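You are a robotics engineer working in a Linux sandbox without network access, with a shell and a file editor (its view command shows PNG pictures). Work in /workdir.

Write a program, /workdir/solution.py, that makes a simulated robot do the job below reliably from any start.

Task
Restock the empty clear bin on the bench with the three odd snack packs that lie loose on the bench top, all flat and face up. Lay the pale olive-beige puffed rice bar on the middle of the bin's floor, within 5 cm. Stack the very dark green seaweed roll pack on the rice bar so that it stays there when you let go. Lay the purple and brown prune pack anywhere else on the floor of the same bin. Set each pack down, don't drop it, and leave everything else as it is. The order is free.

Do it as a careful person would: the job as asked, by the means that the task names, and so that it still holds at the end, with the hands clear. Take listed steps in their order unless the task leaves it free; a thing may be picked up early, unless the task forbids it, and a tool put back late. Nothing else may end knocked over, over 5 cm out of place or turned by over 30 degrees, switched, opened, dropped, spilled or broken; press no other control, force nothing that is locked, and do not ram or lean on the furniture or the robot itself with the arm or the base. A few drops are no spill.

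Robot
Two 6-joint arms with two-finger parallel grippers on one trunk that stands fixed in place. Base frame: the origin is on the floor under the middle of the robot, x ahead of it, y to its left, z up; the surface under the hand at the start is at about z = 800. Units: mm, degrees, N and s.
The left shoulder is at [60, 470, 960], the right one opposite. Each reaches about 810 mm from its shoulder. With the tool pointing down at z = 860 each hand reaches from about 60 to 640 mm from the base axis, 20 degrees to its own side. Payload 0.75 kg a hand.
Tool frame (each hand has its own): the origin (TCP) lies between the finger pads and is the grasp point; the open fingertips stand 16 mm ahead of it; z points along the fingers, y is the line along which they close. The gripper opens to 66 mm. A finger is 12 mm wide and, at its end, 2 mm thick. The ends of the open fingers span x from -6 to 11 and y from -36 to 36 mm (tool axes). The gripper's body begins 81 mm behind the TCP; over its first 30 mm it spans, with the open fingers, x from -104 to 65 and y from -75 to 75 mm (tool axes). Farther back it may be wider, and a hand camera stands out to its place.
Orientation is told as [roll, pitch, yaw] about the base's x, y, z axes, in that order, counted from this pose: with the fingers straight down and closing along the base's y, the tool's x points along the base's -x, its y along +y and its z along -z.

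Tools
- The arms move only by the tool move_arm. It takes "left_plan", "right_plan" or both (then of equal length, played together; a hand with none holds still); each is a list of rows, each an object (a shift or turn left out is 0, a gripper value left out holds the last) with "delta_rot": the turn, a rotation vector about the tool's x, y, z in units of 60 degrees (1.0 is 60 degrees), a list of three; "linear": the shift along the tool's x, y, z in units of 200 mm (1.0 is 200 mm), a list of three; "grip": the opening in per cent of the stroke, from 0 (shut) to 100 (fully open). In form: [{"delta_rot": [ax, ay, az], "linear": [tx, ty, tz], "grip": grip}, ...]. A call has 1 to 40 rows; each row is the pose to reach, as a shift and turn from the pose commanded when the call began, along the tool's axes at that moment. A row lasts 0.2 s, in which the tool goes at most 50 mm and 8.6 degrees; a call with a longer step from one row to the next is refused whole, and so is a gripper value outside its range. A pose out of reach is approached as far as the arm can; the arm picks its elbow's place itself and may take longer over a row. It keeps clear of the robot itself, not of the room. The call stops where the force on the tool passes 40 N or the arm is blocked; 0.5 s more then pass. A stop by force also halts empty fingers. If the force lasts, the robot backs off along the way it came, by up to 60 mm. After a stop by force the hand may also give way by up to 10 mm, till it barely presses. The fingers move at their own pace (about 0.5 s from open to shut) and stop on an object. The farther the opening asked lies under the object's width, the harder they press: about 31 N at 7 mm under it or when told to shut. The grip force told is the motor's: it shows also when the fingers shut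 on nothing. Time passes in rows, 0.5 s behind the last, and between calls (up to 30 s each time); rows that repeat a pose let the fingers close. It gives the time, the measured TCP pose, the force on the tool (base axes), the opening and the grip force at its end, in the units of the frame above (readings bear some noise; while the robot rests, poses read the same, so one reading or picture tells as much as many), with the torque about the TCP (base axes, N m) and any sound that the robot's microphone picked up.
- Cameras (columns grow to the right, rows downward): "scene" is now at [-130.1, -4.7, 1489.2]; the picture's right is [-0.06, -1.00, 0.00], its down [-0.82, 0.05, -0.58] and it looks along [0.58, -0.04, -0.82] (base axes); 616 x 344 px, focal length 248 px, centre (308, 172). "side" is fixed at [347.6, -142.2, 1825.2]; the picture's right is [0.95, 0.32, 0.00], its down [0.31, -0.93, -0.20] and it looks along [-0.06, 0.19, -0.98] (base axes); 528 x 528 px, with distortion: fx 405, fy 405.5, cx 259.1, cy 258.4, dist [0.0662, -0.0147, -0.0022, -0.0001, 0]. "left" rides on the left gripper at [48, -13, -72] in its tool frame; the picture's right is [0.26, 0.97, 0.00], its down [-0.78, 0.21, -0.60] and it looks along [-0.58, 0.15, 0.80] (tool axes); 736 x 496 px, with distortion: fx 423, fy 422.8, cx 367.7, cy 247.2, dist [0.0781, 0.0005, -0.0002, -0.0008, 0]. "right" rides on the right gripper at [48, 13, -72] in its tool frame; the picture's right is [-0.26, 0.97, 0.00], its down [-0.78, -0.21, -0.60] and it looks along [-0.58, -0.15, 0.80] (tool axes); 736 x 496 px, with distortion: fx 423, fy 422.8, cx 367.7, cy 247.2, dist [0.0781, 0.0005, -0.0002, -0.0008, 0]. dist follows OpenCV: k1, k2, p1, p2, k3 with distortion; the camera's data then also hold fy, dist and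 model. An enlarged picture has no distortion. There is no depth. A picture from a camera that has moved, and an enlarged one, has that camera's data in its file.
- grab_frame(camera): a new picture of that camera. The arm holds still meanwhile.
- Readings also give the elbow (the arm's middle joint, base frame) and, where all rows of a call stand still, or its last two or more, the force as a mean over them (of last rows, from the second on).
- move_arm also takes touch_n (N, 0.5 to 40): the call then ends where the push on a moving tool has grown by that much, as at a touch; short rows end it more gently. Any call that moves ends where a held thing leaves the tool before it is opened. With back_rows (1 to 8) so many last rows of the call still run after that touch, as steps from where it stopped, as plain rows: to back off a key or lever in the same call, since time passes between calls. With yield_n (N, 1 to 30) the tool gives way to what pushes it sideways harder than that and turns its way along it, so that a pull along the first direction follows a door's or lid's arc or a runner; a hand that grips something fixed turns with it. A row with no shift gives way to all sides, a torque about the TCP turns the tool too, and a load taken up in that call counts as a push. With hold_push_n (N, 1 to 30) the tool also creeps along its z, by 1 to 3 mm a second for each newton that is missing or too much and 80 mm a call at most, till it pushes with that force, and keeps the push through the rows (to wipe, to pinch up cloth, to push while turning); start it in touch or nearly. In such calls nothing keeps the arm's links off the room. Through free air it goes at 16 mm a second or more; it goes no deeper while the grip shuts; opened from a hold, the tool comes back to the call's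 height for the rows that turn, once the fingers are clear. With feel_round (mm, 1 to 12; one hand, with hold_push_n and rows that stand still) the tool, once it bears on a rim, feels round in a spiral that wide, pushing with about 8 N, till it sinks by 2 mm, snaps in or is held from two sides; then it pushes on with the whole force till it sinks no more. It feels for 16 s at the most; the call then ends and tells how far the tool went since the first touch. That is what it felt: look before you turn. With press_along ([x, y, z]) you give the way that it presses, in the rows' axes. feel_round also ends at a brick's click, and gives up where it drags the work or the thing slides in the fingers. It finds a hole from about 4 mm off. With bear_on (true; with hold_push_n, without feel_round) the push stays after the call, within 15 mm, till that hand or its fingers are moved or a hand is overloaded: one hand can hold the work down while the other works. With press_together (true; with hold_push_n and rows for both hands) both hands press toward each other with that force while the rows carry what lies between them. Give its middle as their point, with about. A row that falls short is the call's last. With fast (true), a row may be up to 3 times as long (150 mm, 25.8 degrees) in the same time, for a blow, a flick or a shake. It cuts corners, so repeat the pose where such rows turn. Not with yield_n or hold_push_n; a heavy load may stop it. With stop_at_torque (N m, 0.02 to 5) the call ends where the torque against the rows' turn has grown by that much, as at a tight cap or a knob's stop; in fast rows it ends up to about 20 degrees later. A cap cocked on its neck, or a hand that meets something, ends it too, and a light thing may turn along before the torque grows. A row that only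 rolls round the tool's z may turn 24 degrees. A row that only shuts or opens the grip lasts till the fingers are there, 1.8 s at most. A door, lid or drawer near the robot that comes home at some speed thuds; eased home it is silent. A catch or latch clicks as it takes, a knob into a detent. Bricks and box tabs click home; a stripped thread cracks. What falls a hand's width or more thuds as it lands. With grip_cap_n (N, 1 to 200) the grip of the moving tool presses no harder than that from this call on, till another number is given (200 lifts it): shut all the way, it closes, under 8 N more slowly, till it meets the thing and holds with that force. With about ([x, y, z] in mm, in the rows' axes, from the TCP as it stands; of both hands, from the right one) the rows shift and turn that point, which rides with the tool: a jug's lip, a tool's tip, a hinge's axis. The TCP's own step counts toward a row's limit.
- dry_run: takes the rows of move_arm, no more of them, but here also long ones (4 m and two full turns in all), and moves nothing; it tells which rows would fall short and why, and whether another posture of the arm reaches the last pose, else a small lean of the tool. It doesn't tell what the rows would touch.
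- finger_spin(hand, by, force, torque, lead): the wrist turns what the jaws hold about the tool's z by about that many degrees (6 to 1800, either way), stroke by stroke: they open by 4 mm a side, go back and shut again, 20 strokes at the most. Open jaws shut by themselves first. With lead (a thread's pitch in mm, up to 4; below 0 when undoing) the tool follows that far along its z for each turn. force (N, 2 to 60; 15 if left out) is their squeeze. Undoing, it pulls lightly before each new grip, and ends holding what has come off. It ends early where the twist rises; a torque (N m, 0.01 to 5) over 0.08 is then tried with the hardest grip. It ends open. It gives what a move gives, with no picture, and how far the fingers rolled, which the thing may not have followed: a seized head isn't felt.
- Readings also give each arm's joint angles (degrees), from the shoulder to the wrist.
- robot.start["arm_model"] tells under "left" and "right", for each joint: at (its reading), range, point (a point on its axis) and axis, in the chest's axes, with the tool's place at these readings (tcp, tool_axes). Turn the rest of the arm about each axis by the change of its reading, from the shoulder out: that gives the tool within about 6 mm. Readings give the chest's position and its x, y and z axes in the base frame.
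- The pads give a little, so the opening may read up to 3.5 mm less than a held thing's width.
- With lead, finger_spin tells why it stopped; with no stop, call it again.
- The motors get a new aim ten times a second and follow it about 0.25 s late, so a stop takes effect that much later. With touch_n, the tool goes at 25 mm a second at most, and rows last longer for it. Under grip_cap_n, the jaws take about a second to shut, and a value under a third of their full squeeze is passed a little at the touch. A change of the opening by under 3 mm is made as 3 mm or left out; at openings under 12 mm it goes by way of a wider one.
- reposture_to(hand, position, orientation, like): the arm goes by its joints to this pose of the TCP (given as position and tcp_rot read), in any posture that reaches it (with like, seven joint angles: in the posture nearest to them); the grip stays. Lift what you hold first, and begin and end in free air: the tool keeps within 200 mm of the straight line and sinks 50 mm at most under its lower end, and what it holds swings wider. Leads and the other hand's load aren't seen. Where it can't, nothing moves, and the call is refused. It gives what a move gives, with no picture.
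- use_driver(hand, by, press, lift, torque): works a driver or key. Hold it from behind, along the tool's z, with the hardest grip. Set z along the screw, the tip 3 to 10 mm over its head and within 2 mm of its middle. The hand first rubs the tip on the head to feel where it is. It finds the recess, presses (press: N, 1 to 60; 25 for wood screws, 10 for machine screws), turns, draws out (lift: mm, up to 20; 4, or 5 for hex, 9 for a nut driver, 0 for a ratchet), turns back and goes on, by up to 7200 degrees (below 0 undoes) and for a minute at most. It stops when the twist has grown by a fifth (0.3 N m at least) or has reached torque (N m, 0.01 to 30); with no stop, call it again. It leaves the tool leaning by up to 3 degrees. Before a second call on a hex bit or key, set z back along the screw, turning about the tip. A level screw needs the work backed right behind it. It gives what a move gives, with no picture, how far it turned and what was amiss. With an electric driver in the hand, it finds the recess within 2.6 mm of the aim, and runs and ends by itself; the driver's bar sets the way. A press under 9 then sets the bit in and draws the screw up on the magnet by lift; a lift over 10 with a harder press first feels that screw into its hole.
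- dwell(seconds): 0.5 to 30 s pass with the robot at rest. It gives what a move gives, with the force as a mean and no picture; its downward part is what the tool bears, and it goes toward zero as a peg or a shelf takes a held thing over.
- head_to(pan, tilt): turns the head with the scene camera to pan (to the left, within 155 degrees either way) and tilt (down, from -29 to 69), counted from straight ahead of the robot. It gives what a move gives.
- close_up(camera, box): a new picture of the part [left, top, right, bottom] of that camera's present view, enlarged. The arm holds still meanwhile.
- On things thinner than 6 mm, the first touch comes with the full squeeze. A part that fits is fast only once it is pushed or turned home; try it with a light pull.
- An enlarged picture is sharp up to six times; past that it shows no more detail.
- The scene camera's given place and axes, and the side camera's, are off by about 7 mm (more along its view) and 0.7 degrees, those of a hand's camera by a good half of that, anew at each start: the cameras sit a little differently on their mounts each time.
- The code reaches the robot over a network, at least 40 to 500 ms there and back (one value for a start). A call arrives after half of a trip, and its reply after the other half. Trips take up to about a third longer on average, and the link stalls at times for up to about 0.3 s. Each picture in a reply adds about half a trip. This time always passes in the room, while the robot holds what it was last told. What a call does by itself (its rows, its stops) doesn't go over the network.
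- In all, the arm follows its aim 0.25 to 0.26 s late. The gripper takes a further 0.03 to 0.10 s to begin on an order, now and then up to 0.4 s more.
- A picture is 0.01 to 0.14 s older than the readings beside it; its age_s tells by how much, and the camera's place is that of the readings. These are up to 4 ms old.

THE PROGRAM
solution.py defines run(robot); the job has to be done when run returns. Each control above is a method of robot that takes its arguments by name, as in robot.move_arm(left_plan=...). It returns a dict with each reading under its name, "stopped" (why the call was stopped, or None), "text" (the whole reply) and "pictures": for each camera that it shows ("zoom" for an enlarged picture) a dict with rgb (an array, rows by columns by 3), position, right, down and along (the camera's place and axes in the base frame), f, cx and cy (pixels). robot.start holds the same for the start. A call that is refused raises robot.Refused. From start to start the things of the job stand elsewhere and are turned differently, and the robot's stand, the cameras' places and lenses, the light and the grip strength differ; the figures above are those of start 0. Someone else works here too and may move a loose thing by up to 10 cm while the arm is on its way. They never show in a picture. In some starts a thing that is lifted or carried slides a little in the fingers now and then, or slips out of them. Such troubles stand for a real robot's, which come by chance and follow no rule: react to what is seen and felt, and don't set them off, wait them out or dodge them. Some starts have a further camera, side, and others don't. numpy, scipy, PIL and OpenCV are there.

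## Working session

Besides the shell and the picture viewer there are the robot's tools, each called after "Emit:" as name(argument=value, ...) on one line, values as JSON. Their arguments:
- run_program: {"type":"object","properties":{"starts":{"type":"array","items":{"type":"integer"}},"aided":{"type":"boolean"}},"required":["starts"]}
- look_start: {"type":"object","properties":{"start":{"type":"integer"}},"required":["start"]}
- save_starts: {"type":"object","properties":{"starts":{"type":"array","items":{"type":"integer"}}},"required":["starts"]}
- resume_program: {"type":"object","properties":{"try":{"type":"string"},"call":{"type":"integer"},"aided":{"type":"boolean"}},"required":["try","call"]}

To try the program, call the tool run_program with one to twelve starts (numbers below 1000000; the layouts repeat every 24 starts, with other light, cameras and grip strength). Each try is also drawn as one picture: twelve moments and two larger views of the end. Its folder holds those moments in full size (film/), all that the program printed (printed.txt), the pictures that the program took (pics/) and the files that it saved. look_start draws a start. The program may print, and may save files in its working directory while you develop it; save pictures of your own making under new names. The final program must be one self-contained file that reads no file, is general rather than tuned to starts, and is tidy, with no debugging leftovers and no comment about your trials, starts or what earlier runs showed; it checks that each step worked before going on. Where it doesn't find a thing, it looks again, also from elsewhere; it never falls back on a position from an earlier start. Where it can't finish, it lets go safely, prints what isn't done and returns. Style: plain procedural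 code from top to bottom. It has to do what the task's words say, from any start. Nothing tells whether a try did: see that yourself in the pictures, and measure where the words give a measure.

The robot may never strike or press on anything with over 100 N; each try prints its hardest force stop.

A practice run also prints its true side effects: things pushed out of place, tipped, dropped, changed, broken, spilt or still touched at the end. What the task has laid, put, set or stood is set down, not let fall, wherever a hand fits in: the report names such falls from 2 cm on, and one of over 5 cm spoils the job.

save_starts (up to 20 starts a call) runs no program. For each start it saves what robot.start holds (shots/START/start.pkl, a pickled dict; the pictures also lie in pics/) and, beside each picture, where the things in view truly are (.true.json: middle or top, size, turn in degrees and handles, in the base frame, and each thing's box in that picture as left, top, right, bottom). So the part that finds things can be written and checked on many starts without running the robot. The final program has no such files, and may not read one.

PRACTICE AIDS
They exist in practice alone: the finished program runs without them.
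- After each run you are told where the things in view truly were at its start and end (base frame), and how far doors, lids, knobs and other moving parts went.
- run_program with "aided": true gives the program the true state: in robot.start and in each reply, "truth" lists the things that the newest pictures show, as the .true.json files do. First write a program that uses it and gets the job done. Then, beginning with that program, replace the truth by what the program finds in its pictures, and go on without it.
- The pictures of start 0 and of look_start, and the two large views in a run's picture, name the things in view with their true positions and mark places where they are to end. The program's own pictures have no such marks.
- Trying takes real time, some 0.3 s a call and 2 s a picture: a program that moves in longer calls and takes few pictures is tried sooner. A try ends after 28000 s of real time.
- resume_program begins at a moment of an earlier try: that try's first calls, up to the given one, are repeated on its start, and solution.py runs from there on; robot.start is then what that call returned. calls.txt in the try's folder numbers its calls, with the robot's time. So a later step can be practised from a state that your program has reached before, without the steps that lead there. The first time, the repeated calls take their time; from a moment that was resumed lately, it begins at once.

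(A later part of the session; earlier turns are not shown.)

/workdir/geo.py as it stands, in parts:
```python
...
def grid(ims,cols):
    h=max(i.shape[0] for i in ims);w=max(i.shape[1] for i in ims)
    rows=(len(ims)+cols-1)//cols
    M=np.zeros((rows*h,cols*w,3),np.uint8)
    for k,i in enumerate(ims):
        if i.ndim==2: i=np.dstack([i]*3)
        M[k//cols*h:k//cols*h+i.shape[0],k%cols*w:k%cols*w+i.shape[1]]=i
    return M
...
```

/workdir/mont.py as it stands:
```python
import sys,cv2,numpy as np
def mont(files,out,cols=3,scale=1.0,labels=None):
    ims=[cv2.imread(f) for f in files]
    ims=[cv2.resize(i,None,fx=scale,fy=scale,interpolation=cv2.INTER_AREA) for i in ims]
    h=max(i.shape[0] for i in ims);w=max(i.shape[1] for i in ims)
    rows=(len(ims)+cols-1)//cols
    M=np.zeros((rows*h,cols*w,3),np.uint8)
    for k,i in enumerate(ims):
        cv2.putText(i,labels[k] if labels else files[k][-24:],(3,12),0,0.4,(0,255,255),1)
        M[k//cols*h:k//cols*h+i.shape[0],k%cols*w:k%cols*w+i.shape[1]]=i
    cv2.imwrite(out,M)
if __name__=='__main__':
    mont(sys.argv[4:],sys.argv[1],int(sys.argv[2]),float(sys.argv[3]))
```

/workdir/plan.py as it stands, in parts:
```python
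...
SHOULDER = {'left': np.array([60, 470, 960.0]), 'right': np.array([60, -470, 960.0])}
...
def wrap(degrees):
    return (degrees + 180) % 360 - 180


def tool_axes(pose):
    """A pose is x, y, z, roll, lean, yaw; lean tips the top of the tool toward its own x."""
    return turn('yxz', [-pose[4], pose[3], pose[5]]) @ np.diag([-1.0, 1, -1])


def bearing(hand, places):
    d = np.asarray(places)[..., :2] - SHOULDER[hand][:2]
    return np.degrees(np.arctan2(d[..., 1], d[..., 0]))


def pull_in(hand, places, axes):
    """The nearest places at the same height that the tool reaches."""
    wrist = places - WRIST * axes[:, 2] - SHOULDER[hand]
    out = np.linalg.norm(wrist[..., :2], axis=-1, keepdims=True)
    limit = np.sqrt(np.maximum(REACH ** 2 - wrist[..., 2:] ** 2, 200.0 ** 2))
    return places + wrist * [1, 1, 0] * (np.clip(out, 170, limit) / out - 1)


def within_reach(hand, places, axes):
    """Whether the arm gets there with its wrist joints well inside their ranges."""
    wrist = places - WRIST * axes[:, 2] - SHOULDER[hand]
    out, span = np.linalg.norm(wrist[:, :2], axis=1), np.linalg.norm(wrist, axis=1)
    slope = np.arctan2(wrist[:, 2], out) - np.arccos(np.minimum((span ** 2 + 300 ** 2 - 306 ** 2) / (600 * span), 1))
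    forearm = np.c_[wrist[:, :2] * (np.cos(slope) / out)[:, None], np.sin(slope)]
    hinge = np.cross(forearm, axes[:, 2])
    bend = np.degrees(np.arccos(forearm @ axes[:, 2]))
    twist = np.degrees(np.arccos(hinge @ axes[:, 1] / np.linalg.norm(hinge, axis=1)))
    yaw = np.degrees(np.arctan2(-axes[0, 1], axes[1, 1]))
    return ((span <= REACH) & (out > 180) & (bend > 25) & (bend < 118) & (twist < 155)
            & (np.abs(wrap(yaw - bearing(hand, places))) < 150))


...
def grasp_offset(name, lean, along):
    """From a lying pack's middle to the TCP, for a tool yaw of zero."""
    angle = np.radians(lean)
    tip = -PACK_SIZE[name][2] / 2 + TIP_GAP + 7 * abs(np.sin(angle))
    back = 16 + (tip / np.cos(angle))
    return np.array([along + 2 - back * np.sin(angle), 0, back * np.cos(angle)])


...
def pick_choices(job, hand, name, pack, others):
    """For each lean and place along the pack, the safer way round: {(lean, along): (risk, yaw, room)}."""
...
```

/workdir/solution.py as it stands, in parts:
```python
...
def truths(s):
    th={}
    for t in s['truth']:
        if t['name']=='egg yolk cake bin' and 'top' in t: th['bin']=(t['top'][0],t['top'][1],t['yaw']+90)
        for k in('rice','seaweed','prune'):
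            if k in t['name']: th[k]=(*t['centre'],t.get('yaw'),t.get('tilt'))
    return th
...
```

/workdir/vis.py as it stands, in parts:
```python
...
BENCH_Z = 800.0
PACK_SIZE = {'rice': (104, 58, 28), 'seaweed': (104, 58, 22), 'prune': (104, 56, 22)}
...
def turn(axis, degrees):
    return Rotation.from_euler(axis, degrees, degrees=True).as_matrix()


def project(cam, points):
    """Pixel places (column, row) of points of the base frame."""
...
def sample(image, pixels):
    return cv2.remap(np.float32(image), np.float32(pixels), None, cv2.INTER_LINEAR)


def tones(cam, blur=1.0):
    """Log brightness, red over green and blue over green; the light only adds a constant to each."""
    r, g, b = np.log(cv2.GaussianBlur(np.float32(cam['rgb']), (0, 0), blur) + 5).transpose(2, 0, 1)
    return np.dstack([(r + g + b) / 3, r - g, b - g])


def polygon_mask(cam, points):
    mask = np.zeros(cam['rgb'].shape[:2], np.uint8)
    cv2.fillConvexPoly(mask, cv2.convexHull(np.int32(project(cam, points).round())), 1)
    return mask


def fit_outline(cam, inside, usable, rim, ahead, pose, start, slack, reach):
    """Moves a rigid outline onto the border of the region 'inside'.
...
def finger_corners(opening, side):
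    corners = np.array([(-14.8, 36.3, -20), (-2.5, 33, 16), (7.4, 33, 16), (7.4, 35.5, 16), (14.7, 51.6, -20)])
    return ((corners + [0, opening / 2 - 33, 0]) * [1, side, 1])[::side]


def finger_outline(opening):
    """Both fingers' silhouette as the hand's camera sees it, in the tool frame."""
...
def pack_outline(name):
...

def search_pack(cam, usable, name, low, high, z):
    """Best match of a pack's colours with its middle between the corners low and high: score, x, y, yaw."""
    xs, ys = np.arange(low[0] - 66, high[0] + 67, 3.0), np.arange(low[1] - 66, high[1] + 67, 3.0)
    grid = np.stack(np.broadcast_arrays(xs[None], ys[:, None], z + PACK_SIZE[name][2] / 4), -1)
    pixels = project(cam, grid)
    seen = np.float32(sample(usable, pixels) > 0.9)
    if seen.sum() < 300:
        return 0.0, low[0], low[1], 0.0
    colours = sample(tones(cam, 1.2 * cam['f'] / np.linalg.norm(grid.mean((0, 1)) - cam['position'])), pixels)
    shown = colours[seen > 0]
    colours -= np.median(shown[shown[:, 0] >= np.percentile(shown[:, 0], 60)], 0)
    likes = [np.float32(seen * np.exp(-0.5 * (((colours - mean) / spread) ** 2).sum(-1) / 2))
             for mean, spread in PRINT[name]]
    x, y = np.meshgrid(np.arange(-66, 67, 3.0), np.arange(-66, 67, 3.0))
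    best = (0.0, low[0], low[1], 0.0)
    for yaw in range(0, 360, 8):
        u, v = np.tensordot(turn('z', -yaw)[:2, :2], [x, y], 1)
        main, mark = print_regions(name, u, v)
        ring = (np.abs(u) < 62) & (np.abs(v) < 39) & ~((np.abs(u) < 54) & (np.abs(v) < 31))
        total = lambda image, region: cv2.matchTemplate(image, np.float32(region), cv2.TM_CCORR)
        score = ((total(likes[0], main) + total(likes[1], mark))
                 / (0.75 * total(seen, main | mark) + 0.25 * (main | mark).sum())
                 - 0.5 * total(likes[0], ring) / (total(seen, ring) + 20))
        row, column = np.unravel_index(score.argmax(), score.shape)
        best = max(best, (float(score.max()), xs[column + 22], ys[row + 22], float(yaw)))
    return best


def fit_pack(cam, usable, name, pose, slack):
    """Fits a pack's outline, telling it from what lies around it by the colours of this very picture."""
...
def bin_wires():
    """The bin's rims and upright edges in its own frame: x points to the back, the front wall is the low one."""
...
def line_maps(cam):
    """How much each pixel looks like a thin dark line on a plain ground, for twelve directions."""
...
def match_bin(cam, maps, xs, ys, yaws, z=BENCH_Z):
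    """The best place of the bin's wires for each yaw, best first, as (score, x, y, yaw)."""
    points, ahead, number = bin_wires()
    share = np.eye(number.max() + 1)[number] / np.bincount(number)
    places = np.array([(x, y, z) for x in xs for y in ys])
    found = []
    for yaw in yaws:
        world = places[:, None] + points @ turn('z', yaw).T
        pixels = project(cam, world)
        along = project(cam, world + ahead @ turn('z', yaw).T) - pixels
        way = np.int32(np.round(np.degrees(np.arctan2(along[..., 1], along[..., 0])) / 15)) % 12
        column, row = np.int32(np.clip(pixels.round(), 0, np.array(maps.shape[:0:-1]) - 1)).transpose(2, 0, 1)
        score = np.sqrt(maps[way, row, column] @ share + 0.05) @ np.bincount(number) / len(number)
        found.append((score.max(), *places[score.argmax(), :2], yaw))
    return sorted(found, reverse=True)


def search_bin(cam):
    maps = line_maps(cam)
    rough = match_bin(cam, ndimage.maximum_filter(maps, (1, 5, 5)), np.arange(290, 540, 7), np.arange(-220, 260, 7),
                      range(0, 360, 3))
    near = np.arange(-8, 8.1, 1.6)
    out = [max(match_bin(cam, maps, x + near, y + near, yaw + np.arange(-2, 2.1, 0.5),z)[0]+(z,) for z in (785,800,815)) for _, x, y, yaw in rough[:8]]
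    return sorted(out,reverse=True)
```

```bash
cd /workdir; python - <<'E'
s=open('vis.py').read()
a=s.index("def search_bin")
s=s[:a]+'''def label_seen(cam, x, y, yaw):
    """How well the place of the front wall's label card stands out in colour from the bin's floor."""
    card = [[(-160, u, v) for u in range(-30, 31, 6)] for v in range(45, 85, 5)]
    floor = [[(u, v, 0) for u in range(-140, 141, 10)] for v in range(-90, 91, 10)]
    card, floor = [sample(tones(cam)[..., 2], project(cam, np.array(p) @ turn('z', yaw).T + [x, y, BENCH_Z]))
                   for p in (card, floor)]
    return np.clip(np.abs(card - np.median(floor)) / 0.15, 0, 1).mean()


def search_bin(cam, xs, ys, yaws):
    """The best match of the clear bin among these places and yaws: score, x, y, yaw."""
    maps = line_maps(cam)
    near, found = np.arange(-8, 8.1, 1.6), []
    rough = match_bin(cam, ndimage.maximum_filter(maps, (1, 5, 5)), xs, ys, yaws)
    for _, x, y, yaw in [r for r in rough if r[3] % 360 < 90 or r[3] % 360 >= 270][:3] + [r for r in rough if 90 <= r[3] % 360 < 270][:3]:
        for z in BENCH_Z + np.array([-14, 0, 14]):
            ray = (z - cam['position'][2]) / (BENCH_Z - cam['position'][2])
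            middle = cam['position'][:2] + ([x, y] - cam['position'][:2]) * ray
            score, *place, turned = match_bin(cam, maps, middle[0] + near, middle[1] + near, yaw + np.arange(-2, 2.1, 0.5), z)[0]
            place = cam['position'][:2] + (place - cam['position'][:2]) / ray
            found.append((score + 0.2 * label_seen(cam, *place, turned), *place, turned))
    return max(found)
'''
s=s.replace("def search_pack(cam, usable, name, low, high, z):","def search_pack(cam, usable, name, low, high, z, yaws=range(0, 360, 8)):").replace("for yaw in range(0, 360, 8):","for yaw in yaws:")
open('vis.py','w').write(s)
E
cat > act.py <<'E'
from plan import *

PARK = {'left': (300, 470, 1070, 0, 0, 0), 'right': (280, -440, 1090, 0, 0, 0)}
TRAVEL_Z = 975.0
GRIP_N = 6


def unwound(hand, pose):
    """The same pose with its yaw counted from the arm's own direction, so that the wrist never winds up."""
    pose = np.array(pose, float)
    pose[5] = bearing(hand, pose) + wrap(pose[5] - bearing(hand, pose))
    return pose


def read_pose(job, hand):
    back, roll, yaw = Rotation.from_euler('xyz', job['read'][hand + '_tcp_rot'], degrees=True).as_euler('yxz', degrees=True)
    return unwound(hand, [*job['read'][hand + '_position'], roll, -back, yaw])


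def move(job, hand, goals, step=40, grip=None, **options):
    """Moves through these poses, kept within reach. False if the arm was stopped on the way."""
    poses, last = [], job['aim'][hand]
    for goal in goals:
        goal = np.array(goal, float)
        count = max(np.linalg.norm(goal[:3] - last[:3]) / step, np.abs(goal[3:] - last[3:]).sum() / 7, 1)
        for pose in np.linspace(last, goal, int(np.ceil(count)) + 1)[1:]:
            pose = np.r_[pull_in(hand, pose[:3], tool_axes(pose), 6), pose[3:]]
            before = poses[-1] if poses else job['aim'][hand]
            poses += list(np.linspace(before, pose, int(np.linalg.norm(pose[:3] - before[:3]) / 48) + 2)[1:])
        last = goal
    for first in range(0, len(poses), 40):
        start, part = job['aim'][hand], poses[first:first + 40]
        axes = tool_axes(start)
        rows = [{'linear': list((pose[:3] - start[:3]) @ axes / 200),
                 'delta_rot': list(Rotation.from_matrix(axes.T @ tool_axes(pose)).as_rotvec(degrees=True) / 60),
                 **({} if grip is None else {'grip': grip})} for pose in part]
        job['read'] = job['robot'].move_arm(**{hand + '_plan': rows}, **options)
        job['aim'][hand] = part[-1]
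        if job['read']['stopped'] or 'out of reach' in job['read']['text']:
            here, path = read_pose(job, hand), np.concatenate([np.linspace(a, b, 50) for a, b in zip([start] + part, part)])
            apart = np.linalg.norm(path[:, :3] - here[:3], axis=1) + 3 * np.linalg.norm(path[:, 3:] - here[3:], axis=1)
            job['aim'][hand] = path[apart.argmin()]
            note(job, 'STOP', hand, job['read']['stopped'], here.round(), job['read'][hand + '_ft_force'], 'reach' if 'out of reach' in job['read']['text'] else '')
            return False
    return True


def settle(job, hand, goal, within=1.0, tries=6, **options):
    """Leads the soft arm until its readings agree with the goal. False if it was stopped."""
    for _ in range(tries):
        error = goal - read_pose(job, hand)
        error[5] = wrap(error[5])
        if np.linalg.norm(error[:2]) < within and abs(error[2]) < 1.5 * within and np.abs(error[3:]).max() < 2 * within:
            break
        if not move(job, hand, [job['aim'][hand] + error], step=15, **options):
            return False
    return True


def set_grip(job, hand, grip):
    move(job, hand, [job['aim'][hand]], grip=grip, grip_cap_n=GRIP_N)
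    job['read'] = job['robot'].dwell(seconds=0.5)


def raised(pose, z):
    return np.r_[pose[:2], z, pose[3:]]


def park(job, hand):
    aim = job['aim'][hand]
    if np.abs(aim - PARK[hand]).max() > 1:
        move(job, hand, [raised(aim, max(aim[2], TRAVEL_Z + 40)), PARK[hand]])


def placed_camera(cam, rot, pos):
    return dict(cam, position=rot @ cam['position'] + pos, **{k: rot @ cam[k] for k in ('right', 'down', 'along')})


def hand_view(job, hand):
    """A picture of the hand's camera with its place in the tool frame, and the pixels that the fingers leave free.

    The camera's true seat is found from the open fingers: the only thing that is dark in all its pictures."""
    picture = job['robot'].grab_frame(camera=hand)['pictures'][hand]
    opening = job['read'][hand + '_grip_width']
    if opening > 65:
        nominal = job['nominal'][hand]
        nominal['rgb'] = np.maximum(nominal['rgb'], picture['rgb'])
        light = tones(nominal)[..., 0]
        fingers = light < np.percentile(light, 20) + 0.7
        rest = np.eye(3), np.zeros(3)
        (rot, pos), fit, _ = fit_outline(nominal, fingers, np.ones_like(light), *finger_outline(66), rest, rest, [5, 5, 5, 0.3, 0.3, 0.3], 50)
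        if fit >= job['eye'][hand].get('fit', 0) - 0.02:
            job['eye'][hand] = dict(placed_camera(nominal, rot.T, -pos @ rot), fit=fit)
    cam = dict(job['eye'][hand], rgb=picture['rgb'])
    hidden = np.zeros(cam['rgb'].shape[:2], np.uint8)
    for side in (1, -1):
        c = finger_corners(opening, side)[::side]
        hidden |= polygon_mask(cam, [*c, c[1] + (c[0] - c[1]) * 1.7, c[3] + (c[4] - c[3]) * 2.1])
    return cam, 1 - cv2.dilate(hidden, np.ones((7, 7)))


def as_pack(rot, pos):
    """x, y, z, yaw and tilt of a fitted pack."""
    return np.r_[pos, np.degrees(np.arctan2(rot[1, 0], rot[0, 0])), np.degrees(np.arccos(min(rot[2, 2], 1)))]


def look_close(job, hand, name, pack, radius):
    """Where the hand's camera sees a pack that should be near the given place, by this arm's own readings."""
    job['read'] = job['robot'].dwell(seconds=0.5)
    cam, usable = hand_view(job, hand)
    here = read_pose(job, hand)
    cam = placed_camera(cam, tool_axes(here), here[:3])
    score, x, y, yaw = search_pack(cam, usable, name, pack[:2] - radius, pack[:2] + radius, pack[2], pack[3] + np.arange(-10, 11, 5))
    pose, fit, shown = fit_pack(cam, usable, name, (turn('z', yaw), np.array([x, y, pack[2]])), [15, 15, 8, 4, 4, 10])
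    note(job, 'close', name, f'{score:.2f} {fit:.2f} {shown:.2f}', (as_pack(*pose) - pack).round(1), pic=(cam, name, pose))
    return as_pack(*pose) if score > 0.25 and fit > 0.75 and shown > 0.4 else None


def look_held(job, hand, name, held):
    """The held pack's pose in the tool frame."""
    cam, usable = hand_view(job, hand)
    pose, fit, shown = fit_pack(cam, usable, name, held, [10, 2, 6, 5, 12, 5])
    note(job, 'held', name, f'{fit:.2f} {shown:.2f}', (pose[1] - held[1]).round(1), Rotation.from_matrix(pose[0] @ held[0].T).as_rotvec(degrees=True).round(), job['read'][hand + '_grip_width'], job['read'][hand + '_finger_force'], pic=(cam, name, pose))
    return pose if fit > 0.6 else held


def grasp_pose(hand, name, pack, lean, along, flip):
    yaw = pack[3] + flip
    return unwound(hand, np.r_[pack[:3] + turn('z', yaw) @ grasp_offset(name, lean, along), 0, lean, yaw])


def backed(pose, distance):
    return np.r_[pose[:3] - distance * tool_axes(pose)[:, 2], pose[3:]]


def close_in(job, hand, name, pack, grasp, distances):
    """Comes down on a pack along the fingers, steering by the hand's camera. The pack's place, or None."""
    for k, distance in enumerate(distances):
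        goal = backed(grasp_pose(hand, name, pack, *grasp), distance)
        if k == 0:
            arrived = move(job, hand, [raised(job['aim'][hand], max(job['aim'][hand][2], TRAVEL_Z)), raised(goal, TRAVEL_Z), goal], grip=100)
        else:
            arrived = settle(job, hand, goal, 3 if distance > 30 else 1, touch_n=12)
        pack = look_close(job, hand, name, pack, 36 if k == 0 else 15) if arrived else None
        if pack is None:
            return None
    return pack


def pick(job, hand, name, pack, grasp):
    pack = close_in(job, hand, name, pack, grasp, (95, 50, 23))
    if pack is None:
        return None
    goal = grasp_pose(hand, name, pack, *grasp)
    settle(job, hand, backed(goal, 23), touch_n=12)
    settle(job, hand, goal, 1.5, 3, touch_n=8)
    here = read_pose(job, hand)
    note(job, 'at grasp', (here - goal).round(1), job['read'][hand + '_ft_force'])
    set_grip(job, hand, 0)
    note(job, 'shut', job['read'][hand + '_grip_width'], job['read'][hand + '_finger_force'], truth=name)
    held = tool_axes(here).T @ turn('z', pack[3]), (pack[:3] - here[:3]) @ tool_axes(here)
    held = look_held(job, hand, name, held)
    move(job, hand, [backed(job['aim'][hand], 50), raised(backed(job['aim'][hand], 90), TRAVEL_Z)], step=25)
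    return pack, look_held(job, hand, name, held)


def begin(robot):
    job = {'robot': robot, 'read': robot.start, 'nominal': {}, 'eye': {}}
    job['aim'] = {hand: read_pose(job, hand) for hand in SHOULDER}
    for hand, pose in job['aim'].items():
        job['nominal'][hand] = placed_camera(robot.start['pictures'][hand], tool_axes(pose).T, -pose[:3] @ tool_axes(pose))
        job['eye'][hand] = dict(job['nominal'][hand])
    return job
E
sed -i 's/^def pull_in(hand, places, axes):/def pull_in(hand, places, axes, extra=0):/; s/np.maximum(REACH \*\* 2 - wrist/np.maximum((REACH + extra) ** 2 - wrist/' plan.py
sed -i 's|np.arccos(hinge @ axes\[:, 1\] / np.linalg.norm(hinge, axis=1))|np.arccos(hinge @ axes[:, 1] / (np.linalg.norm(hinge, axis=1) + 1e-9))|' plan.py
cat > dev.py <<'E'


np.set_printoptions(suppress=True, linewidth=200, precision=2)
_n = [0]
def true_of(reply):
    th = {}
    for t in reply.get('truth', []):
        if t['name'] == 'egg yolk cake bin' and 'top' in t: th['bin'] = (t['top'][0], t['top'][1], t.get('yaw', 0) + 90)
        for k in ('rice', 'seaweed', 'prune'):
            if k in t['name']: th[k] = (*t['centre'], t.get('yaw'), t.get('tilt'))
    return th
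def note(job, *words, pic=None, truth=None):
    tail = ''
    if truth and 'truth' in job['read']: tail = true_of(job['read']).get(truth)
    if pic:
        cam, name, pose = pic
        im = (255 * (cam['rgb'][..., ::-1] / 255.) ** 0.7).astype(np.uint8)
        pts = bin_wires()[0] if name == 'bin' else pack_outline(name)[0][:, 0]
        for u in project(cam, pts @ pose[0].T + pose[1]): cv2.circle(im, np.int32(u.round()), 2, (0, 0, 255), -1)
        _n[0] += 1; tail = f'#{_n[0]}'
        cv2.putText(im, f'{_n[0]} {words[0]}', (5, im.shape[0] - 8), 0, 0.9, (0, 255, 255), 2)
        cv2.imwrite(f'n{_n[0]:03d}.jpg', im)
    line = ' '.join(map(str, (round(job['read']['t']), *words, tail)))
    open('notes.txt', 'a').write(line + '\n')
E
cat > build.py <<'E'
import sys,re
out=''
for f in sys.argv[1:]:
    s=open(f).read(); s=re.sub(r'^from (vis|plan|act) import \*\n','',s,flags=re.M); out+=s+'\n'
open('solution.py','w').write(out)
E
cat > test1.py <<'E'
def lay(job, hand, name, held, spot, lean, yaw, press=4):
    axes = tool_axes([0, 0, 0, 0, lean, yaw])
    goal = unwound(hand, np.r_[spot - axes @ held[1], 0, lean, yaw])
    move(job, hand, [raised(goal, TRAVEL_Z), raised(goal, goal[2] + 40)])
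    held = look_held(job, hand, name, held)
    goal[:3] = spot - axes @ held[1]
    settle(job, hand, raised(goal, goal[2] + 15), touch_n=10)
    ok = move(job, hand, [job['aim'][hand] + raised(goal, goal[2] - press) - read_pose(job, hand)], step=5, touch_n=5)
    note(job, 'down', ok, (read_pose(job, hand) - goal).round(1), job['read'][hand + '_ft_force'], truth=name)
    look_held(job, hand, name, held)
    set_grip(job, hand, 100)
    note(job, 'open', truth=name)
    move(job, hand, [raised(job['aim'][hand], job['aim'][hand][2] + 45)], step=15)
    job['robot'].grab_frame(camera=hand)
    job['read'] = job['robot'].dwell(seconds=1)
    note(job, 'left', true_of(job['read']))


def run(robot):
    job = begin(robot); T = true_of(robot.start); note(job, T); job['bin'] = np.array(T['bin'])
    for h in PARK: park(job, h)
    P = {n: np.array([*T[n][:4], 0.]) for n in PACK_SIZE}
    def take(h, n, pack, lean):
        c = pick_choices(job, h, n, pack, [])[lean, 0]
        return pick(job, h, n, pack, (lean, 0, c[1] - pack[3]))
    pack, held = take('left', 'rice', P['rice'], 0)
    b = job['bin']; spot = np.array([b[0], b[1], 818])
    lay(job, 'left', 'rice', held, spot, 0, b[2]); park(job, 'left')
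    robot.grab_frame(camera='scene'); job['read'] = robot.dwell(seconds=0.5)
    rice = np.array([*true_of(job['read'])['rice'][:4], 0.])
    flip = 0 if abs(wrap(rice[3] - b[2])) < 90 else 180
    rice = close_in(job, 'right', 'rice', rice, (10, 0, flip), (95, 50, 40))
    sea = P['seaweed']
    for dx, dy, dyaw in ((0, 0, 0), (0, 5, 0), (0, 10, 0), (15, 0, 0), (0, 15, 0)):
        got = take('right', 'seaweed', sea, 10) if sea is P['seaweed'] else pick(job, 'right', 'seaweed', sea, (10, 0, 0 if abs(wrap(sea[3] - b[2])) < 90 else 180))
        if got is None: break
        note(job, '--- offset', dx, dy, dyaw)
        lay(job, 'right', 'seaweed', got[1], rice[:3] + turn('z', b[2]) @ [dx, dy, 25], 10, rice[3] + flip + dyaw)
        t = true_of(job['read'])['seaweed']
        if t[3] is None: break
        sea = np.array([*t[:4], 0.])
    park(job, 'right')
E
python build.py vis.py plan.py act.py dev.py test1.py; python -c "import solution"
```

```text
(no output)
```

Emit:
run_program(starts=[12], aided=true)

```text
start 12: the program crashed; ended at 52 s after 36 calls; force stops 0; side effects: none; picture: runs/008_start12/film.png
truly, at the start (base frame, mm): puffed rice bar middle [321.0, 228.0, 814.0], turned -105.0 degrees; egg yolk cake bin top [400.0, 0.0, 804.0], turned -90.0 degrees; seaweed roll pack middle [433.0, -216.0, 811.0], turned -41.0 degrees; prune pack middle [276.0, -318.0, 811.0], turned -11.0 degrees; egg yolk cake bin middle [398.0, 0.0, 862.0], turned -90.0 degrees; cracker key middle [621.0, 23.0, 880.0], slid to -0.0 (shut 0.0, open 2.0); bayberry key middle [621.0, 65.0, 880.0], slid to -0.0 (shut 0.0, open 2.0); tare key middle [621.0, -19.0, 880.0], slid to -0.0 (shut 0.0, open 2.0); egg cake pack middle [556.0, -288.0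, 819.0], turned -93.0 degrees; bayberry sachet middle [565.0, -187.0, 812.0], turned -86.0 degrees; egg cake key middle [621.0, 107.0, 880.0], slid to -0.0 (shut 0.0, open 2.0); print key middle [621.0, -61.0, 880.0], slid to -0.0 (shut 0.0, open 2.0); ginger key middle [621.0, 149.0, 880.0], slid to -0.0 (shut 0.0, open 2.0); returns tray middle [600.0, -245.0, 815.0], turned -90.0 degrees; wafer key middle [621.0, 191.0, 880.0], slid to -0.0 (shut 0.0, open 2.0); soda cracker pack middle [645.0, -290.0, 816.0], turned -88.0 degrees
truly, at the end (base frame, mm): puffed rice bar middle [393.0, -3.0, 820.0]; egg yolk cake bin top [400.0, 0.0, 804.0], turned -90.0 degrees; seaweed roll pack middle [433.0, -216.0, 811.0], turned -41.0 degrees; prune pack middle [276.0, -318.0, 811.0], turned -11.0 degrees; bayberry sachet middle [567.0, 449.0, 880.0], turned 61.0 degrees; bayberry sachet middle [589.0, 466.0, 897.0], turned -92.0 degrees; bayberry sachet middle [563.0, 434.0, 846.0], turned -149.0 degrees; bayberry sachet middle [540.0, 338.0, 849.0], turned 173.0 degrees; bayberry sachet middle [624.0, 450.0, 905.0], turned -74.0 degrees; bayberry sachet middle [601.0, 451.0, 858.0], turned 82.0 degrees; bayberry sachet middle [570.0, 452.0, 813.0], turned 68.0 degrees; bayberry sachet middle [602.0, 345.0, 888.0], turned 150.0 degrees; paper bag middle [590.0, -500.0, 890.0]; bayberry sachet middle [553.0, 333.0, 825.0], turned -91.0 degrees; bayberry sachet middle [657.0, 467.0, 905.0], turned 88.0 degrees; bayberry sachet middle [604.0, 333.0, 848.0], turned 100.0 degrees
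truly, parts that move: cracker key slides from 0 (shut) to 2 (open) mm: -0 at the start, -0 to -0 on the way, -0 at the end; bayberry key slides from 0 (shut) to 2 (open) mm: -0 at the start, -0 to -0 on the way, -0 at the end; tare key slides from 0 (shut) to 2 (open) mm: -0 at the start, -0 to -0 on the way, -0 at the end; egg cake key slides from 0 (shut) to 2 (open) mm: -0 at the start, -0 to -0 on the way, -0 at the end; print key slides from 0 (shut) to 2 (open) mm: -0 at the start, -0 to -0 on the way, -0 at the end; ginger key slides from 0 (shut) to 2 (open) mm: -0 at the start, -0 to -0 on the way, -0 at the end; wafer key slides from 0 (shut) to 2 (open) mm: -0 at the start, -0 to -0 on the way, -0 at the end; top middle bench drawer slides from 0 (shut) to 400 (open) mm: 0 at the start, 0 to 0 on the way, 0 at the end
Traceback (most recent call last):
  File "solution.py", line 611, in run
    flip = 0 if abs(wrap(rice[3] - b[2])) < 90 else 180
                         ~~~~~~~~^~~~~~
TypeError: unsupported operand type(s) for -: 'NoneType' and 'float'
```

```bash
cd /workdir; cat runs/008_start12/notes.txt; python mont.py my/a.png 4 0.6 runs/008_start12/n*.jpg
```

```text
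0 {'rice': (321.0, 228.0, 814.0, -105.0, 0), 'bin': (400.0, 0.0, 0.0), 'seaweed': (433.0, -216.0, 811.0, -41.0, 0), 'prune': (276.0, -318.0, 811.0, -11.0, 0)} 
10 close rice 0.63 1.00 0.72 [-4.3  2.8 -1.4  0.1  0.5] #1
14 close rice 0.54 0.96 0.75 [ 2.2  1.  -0.   0.2  0.4] #2
19 close rice 0.45 0.92 0.75 [1.  0.7 0.5 0.3 0.3] #3
25 at grasp [ 1.  -1.   0.2 -0.4 -0.2 -0. ] [2.5, -2.9, 8.0] 
30 shut 51.8 5.8 (316.0, 229.0, 812.0, None, None)
30 held rice 0.69 0.66 [-5.  -1.7  2.7] [ 1.  2. -0.] 51.8 5.8 #4
32 held rice 0.55 0.49 [-1.  -0.1  2.9] [3. 4. 0.] 29.2 1.6 #5
36 held rice 0.39 0.41 [-2.1  0.2  3.9] [ 2. -1.  0.] 11.8 4.3 #6
39 STOP left stopped in row 3 (left hand): the force on the tool changed by as much as was asked; the commanded pose now lies on the row's line, as far along as the tool got [394.   2. 847.   0.  -0.  -0.] [-13.9, 20.3, -5.1]  
40 STOP left stopped in row 3 (left hand): the force on the tool changed by as much as was asked; the commanded pose now lies on the row's line, as far along as the tool got [395.   1. 848.   0.  -0.  -0.] [-3.5, 4.4, -1.8]  
40 down False [-1.2  0.5 21.7  0.3 -0.2 -0. ] [-3.5, 4.4, -1.8] (391.0, -2.0, 838.0, None, None)
40 held rice 0.43 0.41 [-2.1  0.3  3.9] [ 2. -1. -0.] 11.8 5.2 #7
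43 open (393.0, -3.0, 820.0, None, None)
46 left {'rice': (393.0, -3.0, 820.0, None, None), 'bin': (400.0, 0.0, 0.0), 'seaweed': (433.0, -216.0, 811.0, -41.0, 0), 'prune': (276.0, -318.0, 811.0, -11.0, 0)} 
```

View /workdir/my/a.png

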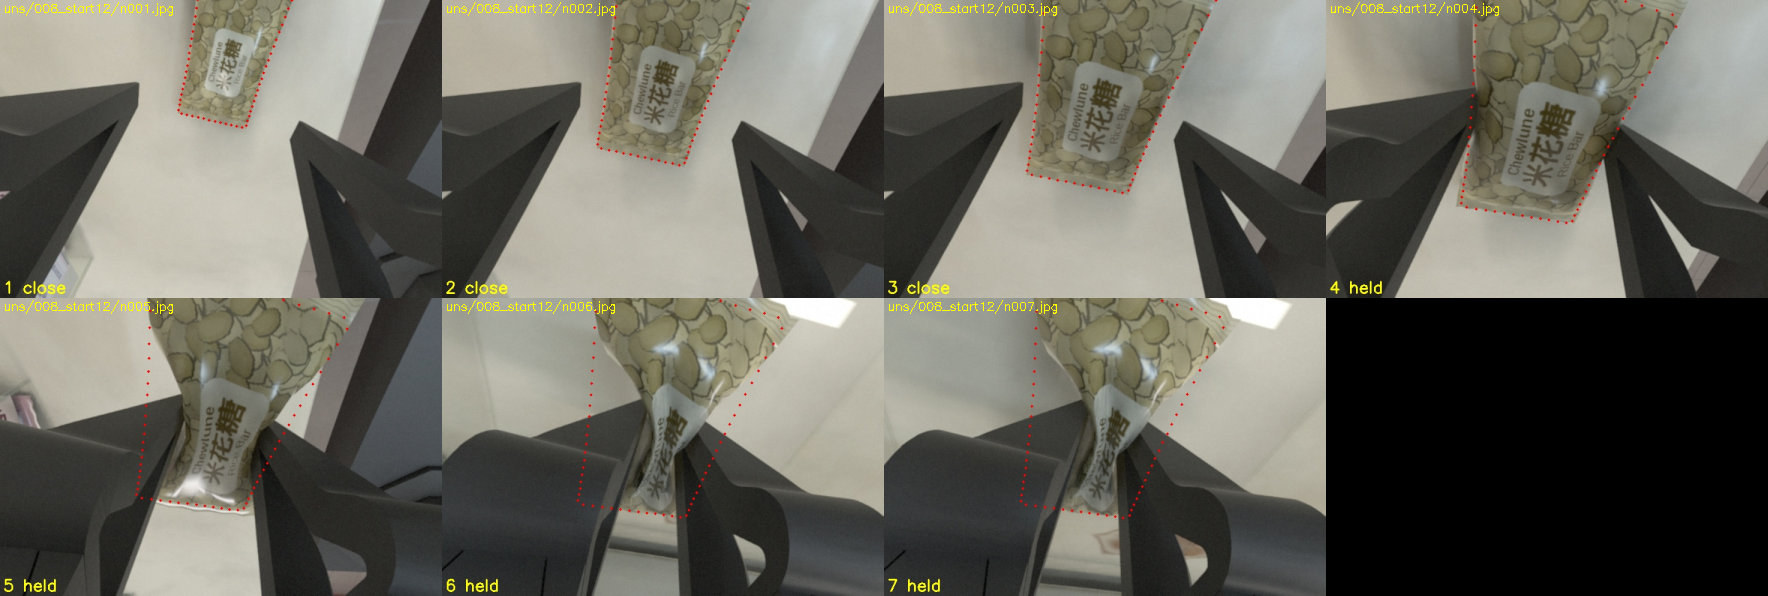

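```bash
cd /workdir; ls runs/008_start12/pics runs/008_start12/film; python - <<'E'
import cv2,glob
from geo import grid
f=sorted(glob.glob('runs/008_start12/pics/*.png'))
a=cv2.imread(f[-2]);b=cv2.imread(f[-1]); print(f[-2:],b.shape)
cv2.imwrite('my/a.png',grid([a,cv2.resize(b[100:250,220:400],None,fx=3.3,fy=3.3,interpolation=cv2.INTER_CUBIC)],2))
E
```

```text
runs/008_start12/film:
00_0s.png
01_5s.png
02_13s.png
03_19s.png
04_24s.png
05_30s.png
06_30s.png
07_36s.png
08_42s.png
09_50s.png
10_51s.png
11_52s.png

runs/008_start12/pics:
000_left.json
000_left.png
000_right.json
000_right.png
000_scene.json
000_scene.png
000_side.json
000_side.png
006_left.json
006_left.png
010_left.json
010_left.png
015_left.json
015_left.png
026_left.json
026_left.png
028_left.json
028_left.png
031_left.json
031_left.png
034_left.json
034_left.png
039_left.json
039_left.png
043_scene.json
043_scene.png
['runs/008_start12/pics/039_left.png', 'runs/008_start12/pics/043_scene.png'] (344, 616, 3)
```

View /workdir/my/a.png

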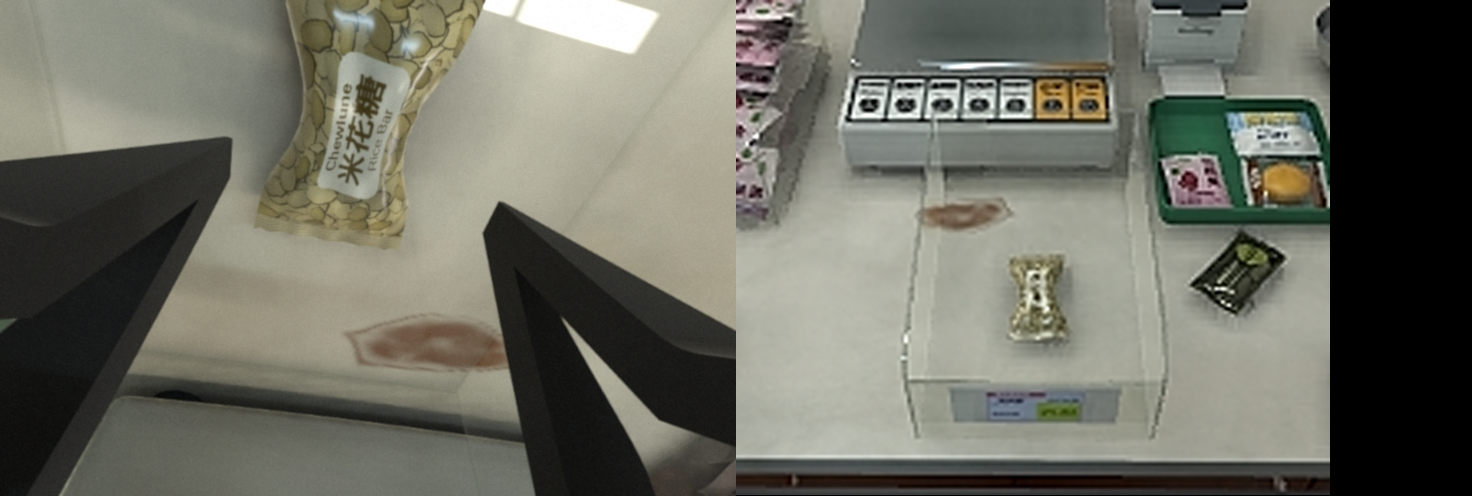

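```bash
cd /workdir; python - <<'E'
s=open('act.py').read()
s=s.replace(", touch_n=12)",")").replace(", touch_n=8)",")")
s=s.replace("""def set_grip(job, hand, grip):
    move(job, hand, [job['aim'][hand]], grip=grip, grip_cap_n=GRIP_N)""","""def set_grip(job, hand, opening):
    move(job, hand, [job['aim'][hand]], grip=opening / 0.66)""")
open('act.py','w').write(s)
E
cat > test2.py <<'E'
def run(robot):
    job = begin(robot); T = true_of(robot.start); note(job, T); job['bin'] = np.array(T['bin'])
    for h in PARK: park(job, h)
    P = {n: np.array([*T[n][:4], 0.]) for n in PACK_SIZE}
    for hand, name in (('left', 'rice'), ('right', 'seaweed'), ('right', 'prune')):
        pack = P[name]
        c = pick_choices(job, hand, name, pack, [])[0, 0]; grasp = (0, 0, c[1] - pack[3])
        pack = close_in(job, hand, name, pack, grasp, (95, 50, 23))
        for opening in (55, 53, 51, 49, 46, 42):
            if pack is None: break
            goal = grasp_pose(hand, name, pack, *grasp)
            settle(job, hand, backed(goal, 23)); settle(job, hand, goal, 1.5, 3)
            set_grip(job, hand, opening)
            r = job['read']; w1 = (r[hand + '_grip_width'], r[hand + '_finger_force'])
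            low = job['aim'][hand]
            move(job, hand, [backed(low, 45)], step=15)
            job['read'] = robot.dwell(seconds=6); robot.grab_frame(camera=hand); r = job['read'] = robot.dwell(seconds=0.5)
            note(job, name, opening, w1, 'lifted', r[hand + '_grip_width'], r[hand + '_finger_force'], read_pose(job, hand)[:3], truth=name)
            move(job, hand, [low], step=10)
            set_grip(job, hand, 66)
            move(job, hand, [backed(low, 45)], step=15); move(job, hand, [backed(low, 25)], step=15)
            pack = look_close(job, hand, name, pack, 15)
        move(job, hand, [raised(job['aim'][hand], TRAVEL_Z)])
        if name != 'seaweed': park(job, hand)
E
python build.py vis.py plan.py act.py dev.py test2.py
```

```text
(no output)
```

Emit:
run_program(starts=[12], aided=true)

```text
start 12: the program ran to its end; ended at 489 s after 362 calls; force stops 5, the hardest at 48 N; side effects: none; picture: runs/009_start12/film.png
truly, at the start (base frame, mm): puffed rice bar middle [321.0, 228.0, 814.0], turned -105.0 degrees; egg yolk cake bin top [400.0, 0.0, 804.0], turned -90.0 degrees; seaweed roll pack middle [433.0, -216.0, 811.0], turned -41.0 degrees; prune pack middle [276.0, -318.0, 811.0], turned -11.0 degrees; egg yolk cake bin middle [398.0, 0.0, 862.0], turned -90.0 degrees; cracker key middle [621.0, 23.0, 880.0], slid to -0.0 (shut 0.0, open 2.0); bayberry key middle [621.0, 65.0, 880.0], slid to -0.0 (shut 0.0, open 2.0); tare key middle [621.0, -19.0, 880.0], slid to -0.0 (shut 0.0, open 2.0); egg cake pack middle [556.0, -288.0, 819.0], turned -93.0 degrees; bayberry sachet middle [565.0, -187.0, 812.0], turned -86.0 degrees; egg cake key middle [621.0, 107.0, 880.0], slid to -0.0 (shut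 0.0, open 2.0); print key middle [621.0, -61.0, 880.0], slid to -0.0 (shut 0.0, open 2.0); ginger key middle [621.0, 149.0, 880.0], slid to -0.0 (shut 0.0, open 2.0); returns tray middle [600.0, -245.0, 815.0], turned -90.0 degrees; wafer key middle [621.0, 191.0, 880.0], slid to -0.0 (shut 0.0, open 2.0); soda cracker pack middle [645.0, -290.0, 816.0], turned -88.0 degrees
truly, at the end (base frame, mm): puffed rice bar middle [290.0, 251.0, 812.0]; egg yolk cake bin top [400.0, 0.0, 804.0], turned -90.0 degrees; seaweed roll pack middle [413.0, -237.0, 809.0]; prune pack middle [261.0, -355.0, 809.0]; bayberry sachet middle [567.0, 449.0, 880.0], turned 61.0 degrees; bayberry sachet middle [589.0, 466.0, 897.0], turned -92.0 degrees; bayberry sachet middle [563.0, 434.0, 846.0], turned -149.0 degrees; bayberry sachet middle [540.0, 338.0, 849.0], turned 173.0 degrees; bayberry sachet middle [624.0, 450.0, 905.0], turned -74.0 degrees; bayberry sachet middle [601.0, 451.0, 858.0], turned 82.0 degrees; bayberry sachet middle [570.0, 452.0, 813.0], turned 68.0 degrees; paper bag middle [590.0, -500.0, 890.0]; bayberry sachet middle [602.0, 345.0, 888.0], turned 150.0 degrees; bayberry sachet middle [553.0, 333.0, 825.0], turned -91.0 degrees; bayberry sachet middle [657.0, 467.0, 905.0], turned 88.0 degrees; bayberry sachet middle [644.0, 338.0, 909.0], turned -176.0 degrees
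truly, parts that move: cracker key slides from 0 (shut) to 2 (open) mm: -0 at the start, -0 to -0 on the way, -0 at the end; bayberry key slides from 0 (shut) to 2 (open) mm: -0 at the start, -0 to -0 on the way, -0 at the end; tare key slides from 0 (shut) to 2 (open) mm: -0 at the start, -0 to -0 on the way, -0 at the end; egg cake key slides from 0 (shut) to 2 (open) mm: -0 at the start, -0 to -0 on the way, -0 at the end; print key slides from 0 (shut) to 2 (open) mm: -0 at the start, -0 to -0 on the way, -0 at the end; ginger key slides from 0 (shut) to 2 (open) mm: -0 at the start, -0 to -0 on the way, -0 at the end; wafer key slides from 0 (shut) to 2 (open) mm: -0 at the start, -0 to -0 on the way, -0 at the end; top middle bench drawer slides from 0 (shut) to 400 (open) mm: 0 at the start, 0 to 0 on the way, 0 at the end
```

```bash
cd /workdir; cat runs/009_start12/notes.txt; python mont.py my/a.png 9 0.28 runs/009_start12/n*.jpg
```

```text
0 {'rice': (321.0, 228.0, 814.0, -105.0, 0), 'bin': (400.0, 0.0, 0.0), 'seaweed': (433.0, -216.0, 811.0, -41.0, 0), 'prune': (276.0, -318.0, 811.0, -11.0, 0)} 
10 close rice 0.63 1.00 0.72 [-4.3  2.9 -1.5  0.1  0.5] #1
13 close rice 0.54 0.98 0.75 [2.3 1.1 0.1 0.2 0.3] #2
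16 close rice 0.45 0.88 0.75 [0.9 0.4 0.4 0.2 0.3] #3
37 rice 55 (54.4, 0.0) lifted 54.4 0.1 [313.9 239.9 846.1] (317.0, 236.0, 812.0, None, None)
45 close rice 0.45 0.78 0.88 [-7.  11.  -2.5 -4.1 -0.2] #4
55 STOP left stopped in row 4 (left hand): the held thing left the tool; the commanded pose is now the measured one [306. 250. 834.   3.   1.  71.] [-0.9, 1.3, -0.3]  
63 rice 53 (54.4, 5.3) lifted 52.5 0.1 [305.4 250.4 833.6] (304.0, 242.0, 823.0, None, None)
72 close rice 0.44 0.92 0.74 [-8.8  1.3  0.7  4.   0.2] #5
81 STOP left stopped in row 4 (left hand): the held thing left the tool; the commanded pose is now the measured one [297. 254. 836.   2.   1.  76.] [-1.4, 2.2, -0.5]  
89 rice 51 (52.5, 5.0) lifted 51.1 0.3 [296.5 253.5 836.3] (297.0, 250.0, 827.0, None, None)
97 close rice 0.45 0.93 0.82 [-6.3 11.7 -1.2  2.8  1.1] #6
104 STOP left stopped in row 1 (left hand): the force on the tool passed its limit at 45 N (the readings are from after the stop); the commanded pose is now the measured one [292. 259. 817.   1.   0.  77.] [-4.5, 2.6, 2.4]  
115 rice 49 (49.2, 1.8) lifted 48.5 0.3 [291.  261.  854.9] (291.0, 253.0, 846.0, None, None)
123 close rice 0.47 0.92 0.74 [-3.5 -3.6  1.1  0.5 -1.5] #7
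130 STOP left stopped in row 3 (left hand): the held thing left the tool; the commanded pose is now the measured one [286. 260. 830.   2.   1.  79.] [-1.6, 0.0, -0.3]  
138 rice 46 (47.4, 8.4) lifted 44.8 0.2 [286. 260. 830.] (286.0, 255.0, 822.0, None, None)
139 STOP left stopped in row 4 (left hand): the force on the tool passed its limit at 48 N (the readings are from after the stop); the commanded pose is now the measured one [288. 258. 817.   1.   1.  78.] [-0.4, 0.6, 3.1]  
145 close rice 0.42 0.82 0.84 [-5.9  9.8 -2.   0.1  1.5] #8
150 STOP left stopped in row 1 (left hand): the force on the tool passed its limit at 40 N (the readings are from after the stop); the commanded pose is now the measured one [289. 265. 818.  -0.  -0.  79.] [4.4, -2.8, 4.3]  
162 rice 42 (42.2, 0.5) lifted 42.2 0.7 [286.5 266.7 857.3] (285.0, 256.0, 850.0, None, None)
170 close rice 0.49 0.98 0.72 [-0.1 -6.4  0.8 -0.6 -1.3] #9
179 close seaweed 0.58 1.00 0.66 [ 6.1  0.6 -1.6  2.7  2. ] #10
182 close seaweed 0.56 1.00 0.68 [-2.7  0.8 -0.2  0.6  0.7] #11
184 close seaweed 0.54 1.00 0.69 [-1.5  0.5 -0.1  0.1  0.4] #12
198 seaweed 55 (54.8, 0.0) lifted 55.1 0.1 [ 432.6 -216.9  845.1] (430.0, -219.0, 809.0, None, None)
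206 close seaweed 0.53 1.00 0.71 [-4.9 -9.2 -0.4 -6.9  0.6] #13
222 seaweed 53 (53.3, 0.3) lifted 52.9 0.1 [ 426.8 -227.9  844.6] (422.0, -229.0, 809.0, None, None)
229 close seaweed 0.56 1.00 0.65 [-11.2 -10.2   0.3  -7.7  -0.4] #14
246 seaweed 51 (50.0, 0.6) lifted 49.6 0.1 [ 416.  -236.6  845.7] (413.0, -236.0, 834.0, None, None)
254 close seaweed 0.53 1.00 0.69 [-0.2  2.1 -0.9  0.4  0.2] #15
268 seaweed 49 (49.2, 0.5) lifted 48.8 0.2 [ 414.8 -235.7  845.1] (413.0, -236.0, 833.0, None, None)
275 close seaweed 0.53 1.00 0.71 [ 0.3  0.  -0.5 -1.2 -0.1] #16
294 seaweed 46 (44.4, 1.7) lifted 44.4 0.1 [ 415.4 -235.6  845.9] (413.0, -235.0, 836.0, None, None)
297 STOP right stopped in row 1 (right hand): the force on the tool passed its limit at 40 N (the readings are from after the stop); the commanded pose is now the measured one [ 416. -235.  818.   -1.   -0.  -53.] [0.1, 0.0, 6.3]  
302 close seaweed 0.54 1.00 0.69 [-0.8 -0.9 -0.3 -0.4  0.4] #17
317 seaweed 42 (40.3, 1.6) lifted 40.3 0.4 [ 415.7 -236.7  844.6] (413.0, -236.0, 836.0, None, None)
319 STOP right stopped in row 1 (right hand): the force on the tool passed its limit at 40 N (the readings are from after the stop); the commanded pose is now the measured one [ 415. -238.  818.   -1.   -0.  -54.] [3.9, 2.1, -1.0]  
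324 close seaweed 0.54 0.96 0.69 [-2.2 -3.2 -1.  -0.   0.3] #18
330 close prune 0.56 1.00 0.65 [5.5 1.2 3.9 3.2 0.3] #19
333 close prune 0.54 1.00 0.66 [-2.9  0.9 -2.1  0.1  0.8] #20
336 close prune 0.51 1.00 0.69 [-1.8  0.8 -0.8  0.3  0.5] #21
356 prune 55 (54.8, 0.1) lifted 54.8 0.0 [ 275.3 -318.8  856.8] (274.0, -320.0, 809.0, None, None)
363 close prune 0.52 1.00 0.72 [-1.7 -8.5 -1.5 -0.9  0.1] #22
382 prune 53 (52.9, 0.6) lifted 52.9 0.2 [ 273.7 -326.4  855.5] (272.0, -331.0, 809.0, None, None)
389 close prune 0.49 0.90 0.60 [ -5.8 -16.1  -0.  -13.5   0.3] #23
408 prune 51 (51.1, 0.3) lifted 51.1 0.1 [ 267.8 -341.6  855.2] (264.0, -351.0, 809.0, None, None)
415 close prune 0.51 0.98 0.63 [ -8.9 -17.8  -0.9  -1.6  -0.4] #24
432 prune 49 (49.2, 0.7) lifted 49.2 0.3 [ 257.7 -360.4  855.8] (253.0, -360.0, 845.0, None, None)
440 close prune 0.52 0.98 0.69 [-1.8  1.6  0.8 -0.5 -0.1] #25
454 prune 46 (46.2, 0.7) lifted 46.2 0.2 [ 257.6 -357.9  856.4] (254.0, -358.0, 845.0, None, None)
461 close prune 0.51 1.00 0.69 [ 1.7  2.4 -0.5 -1.1  0.2] #26
478 prune 42 (42.2, 0.7) lifted 42.2 0.1 [ 259.2 -357.7  856.3] (255.0, -358.0, 847.0, None, None)
485 close prune 0.51 0.79 0.69 [ 1.6  0.6 -0.7 -0.1  0.6] #27
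```

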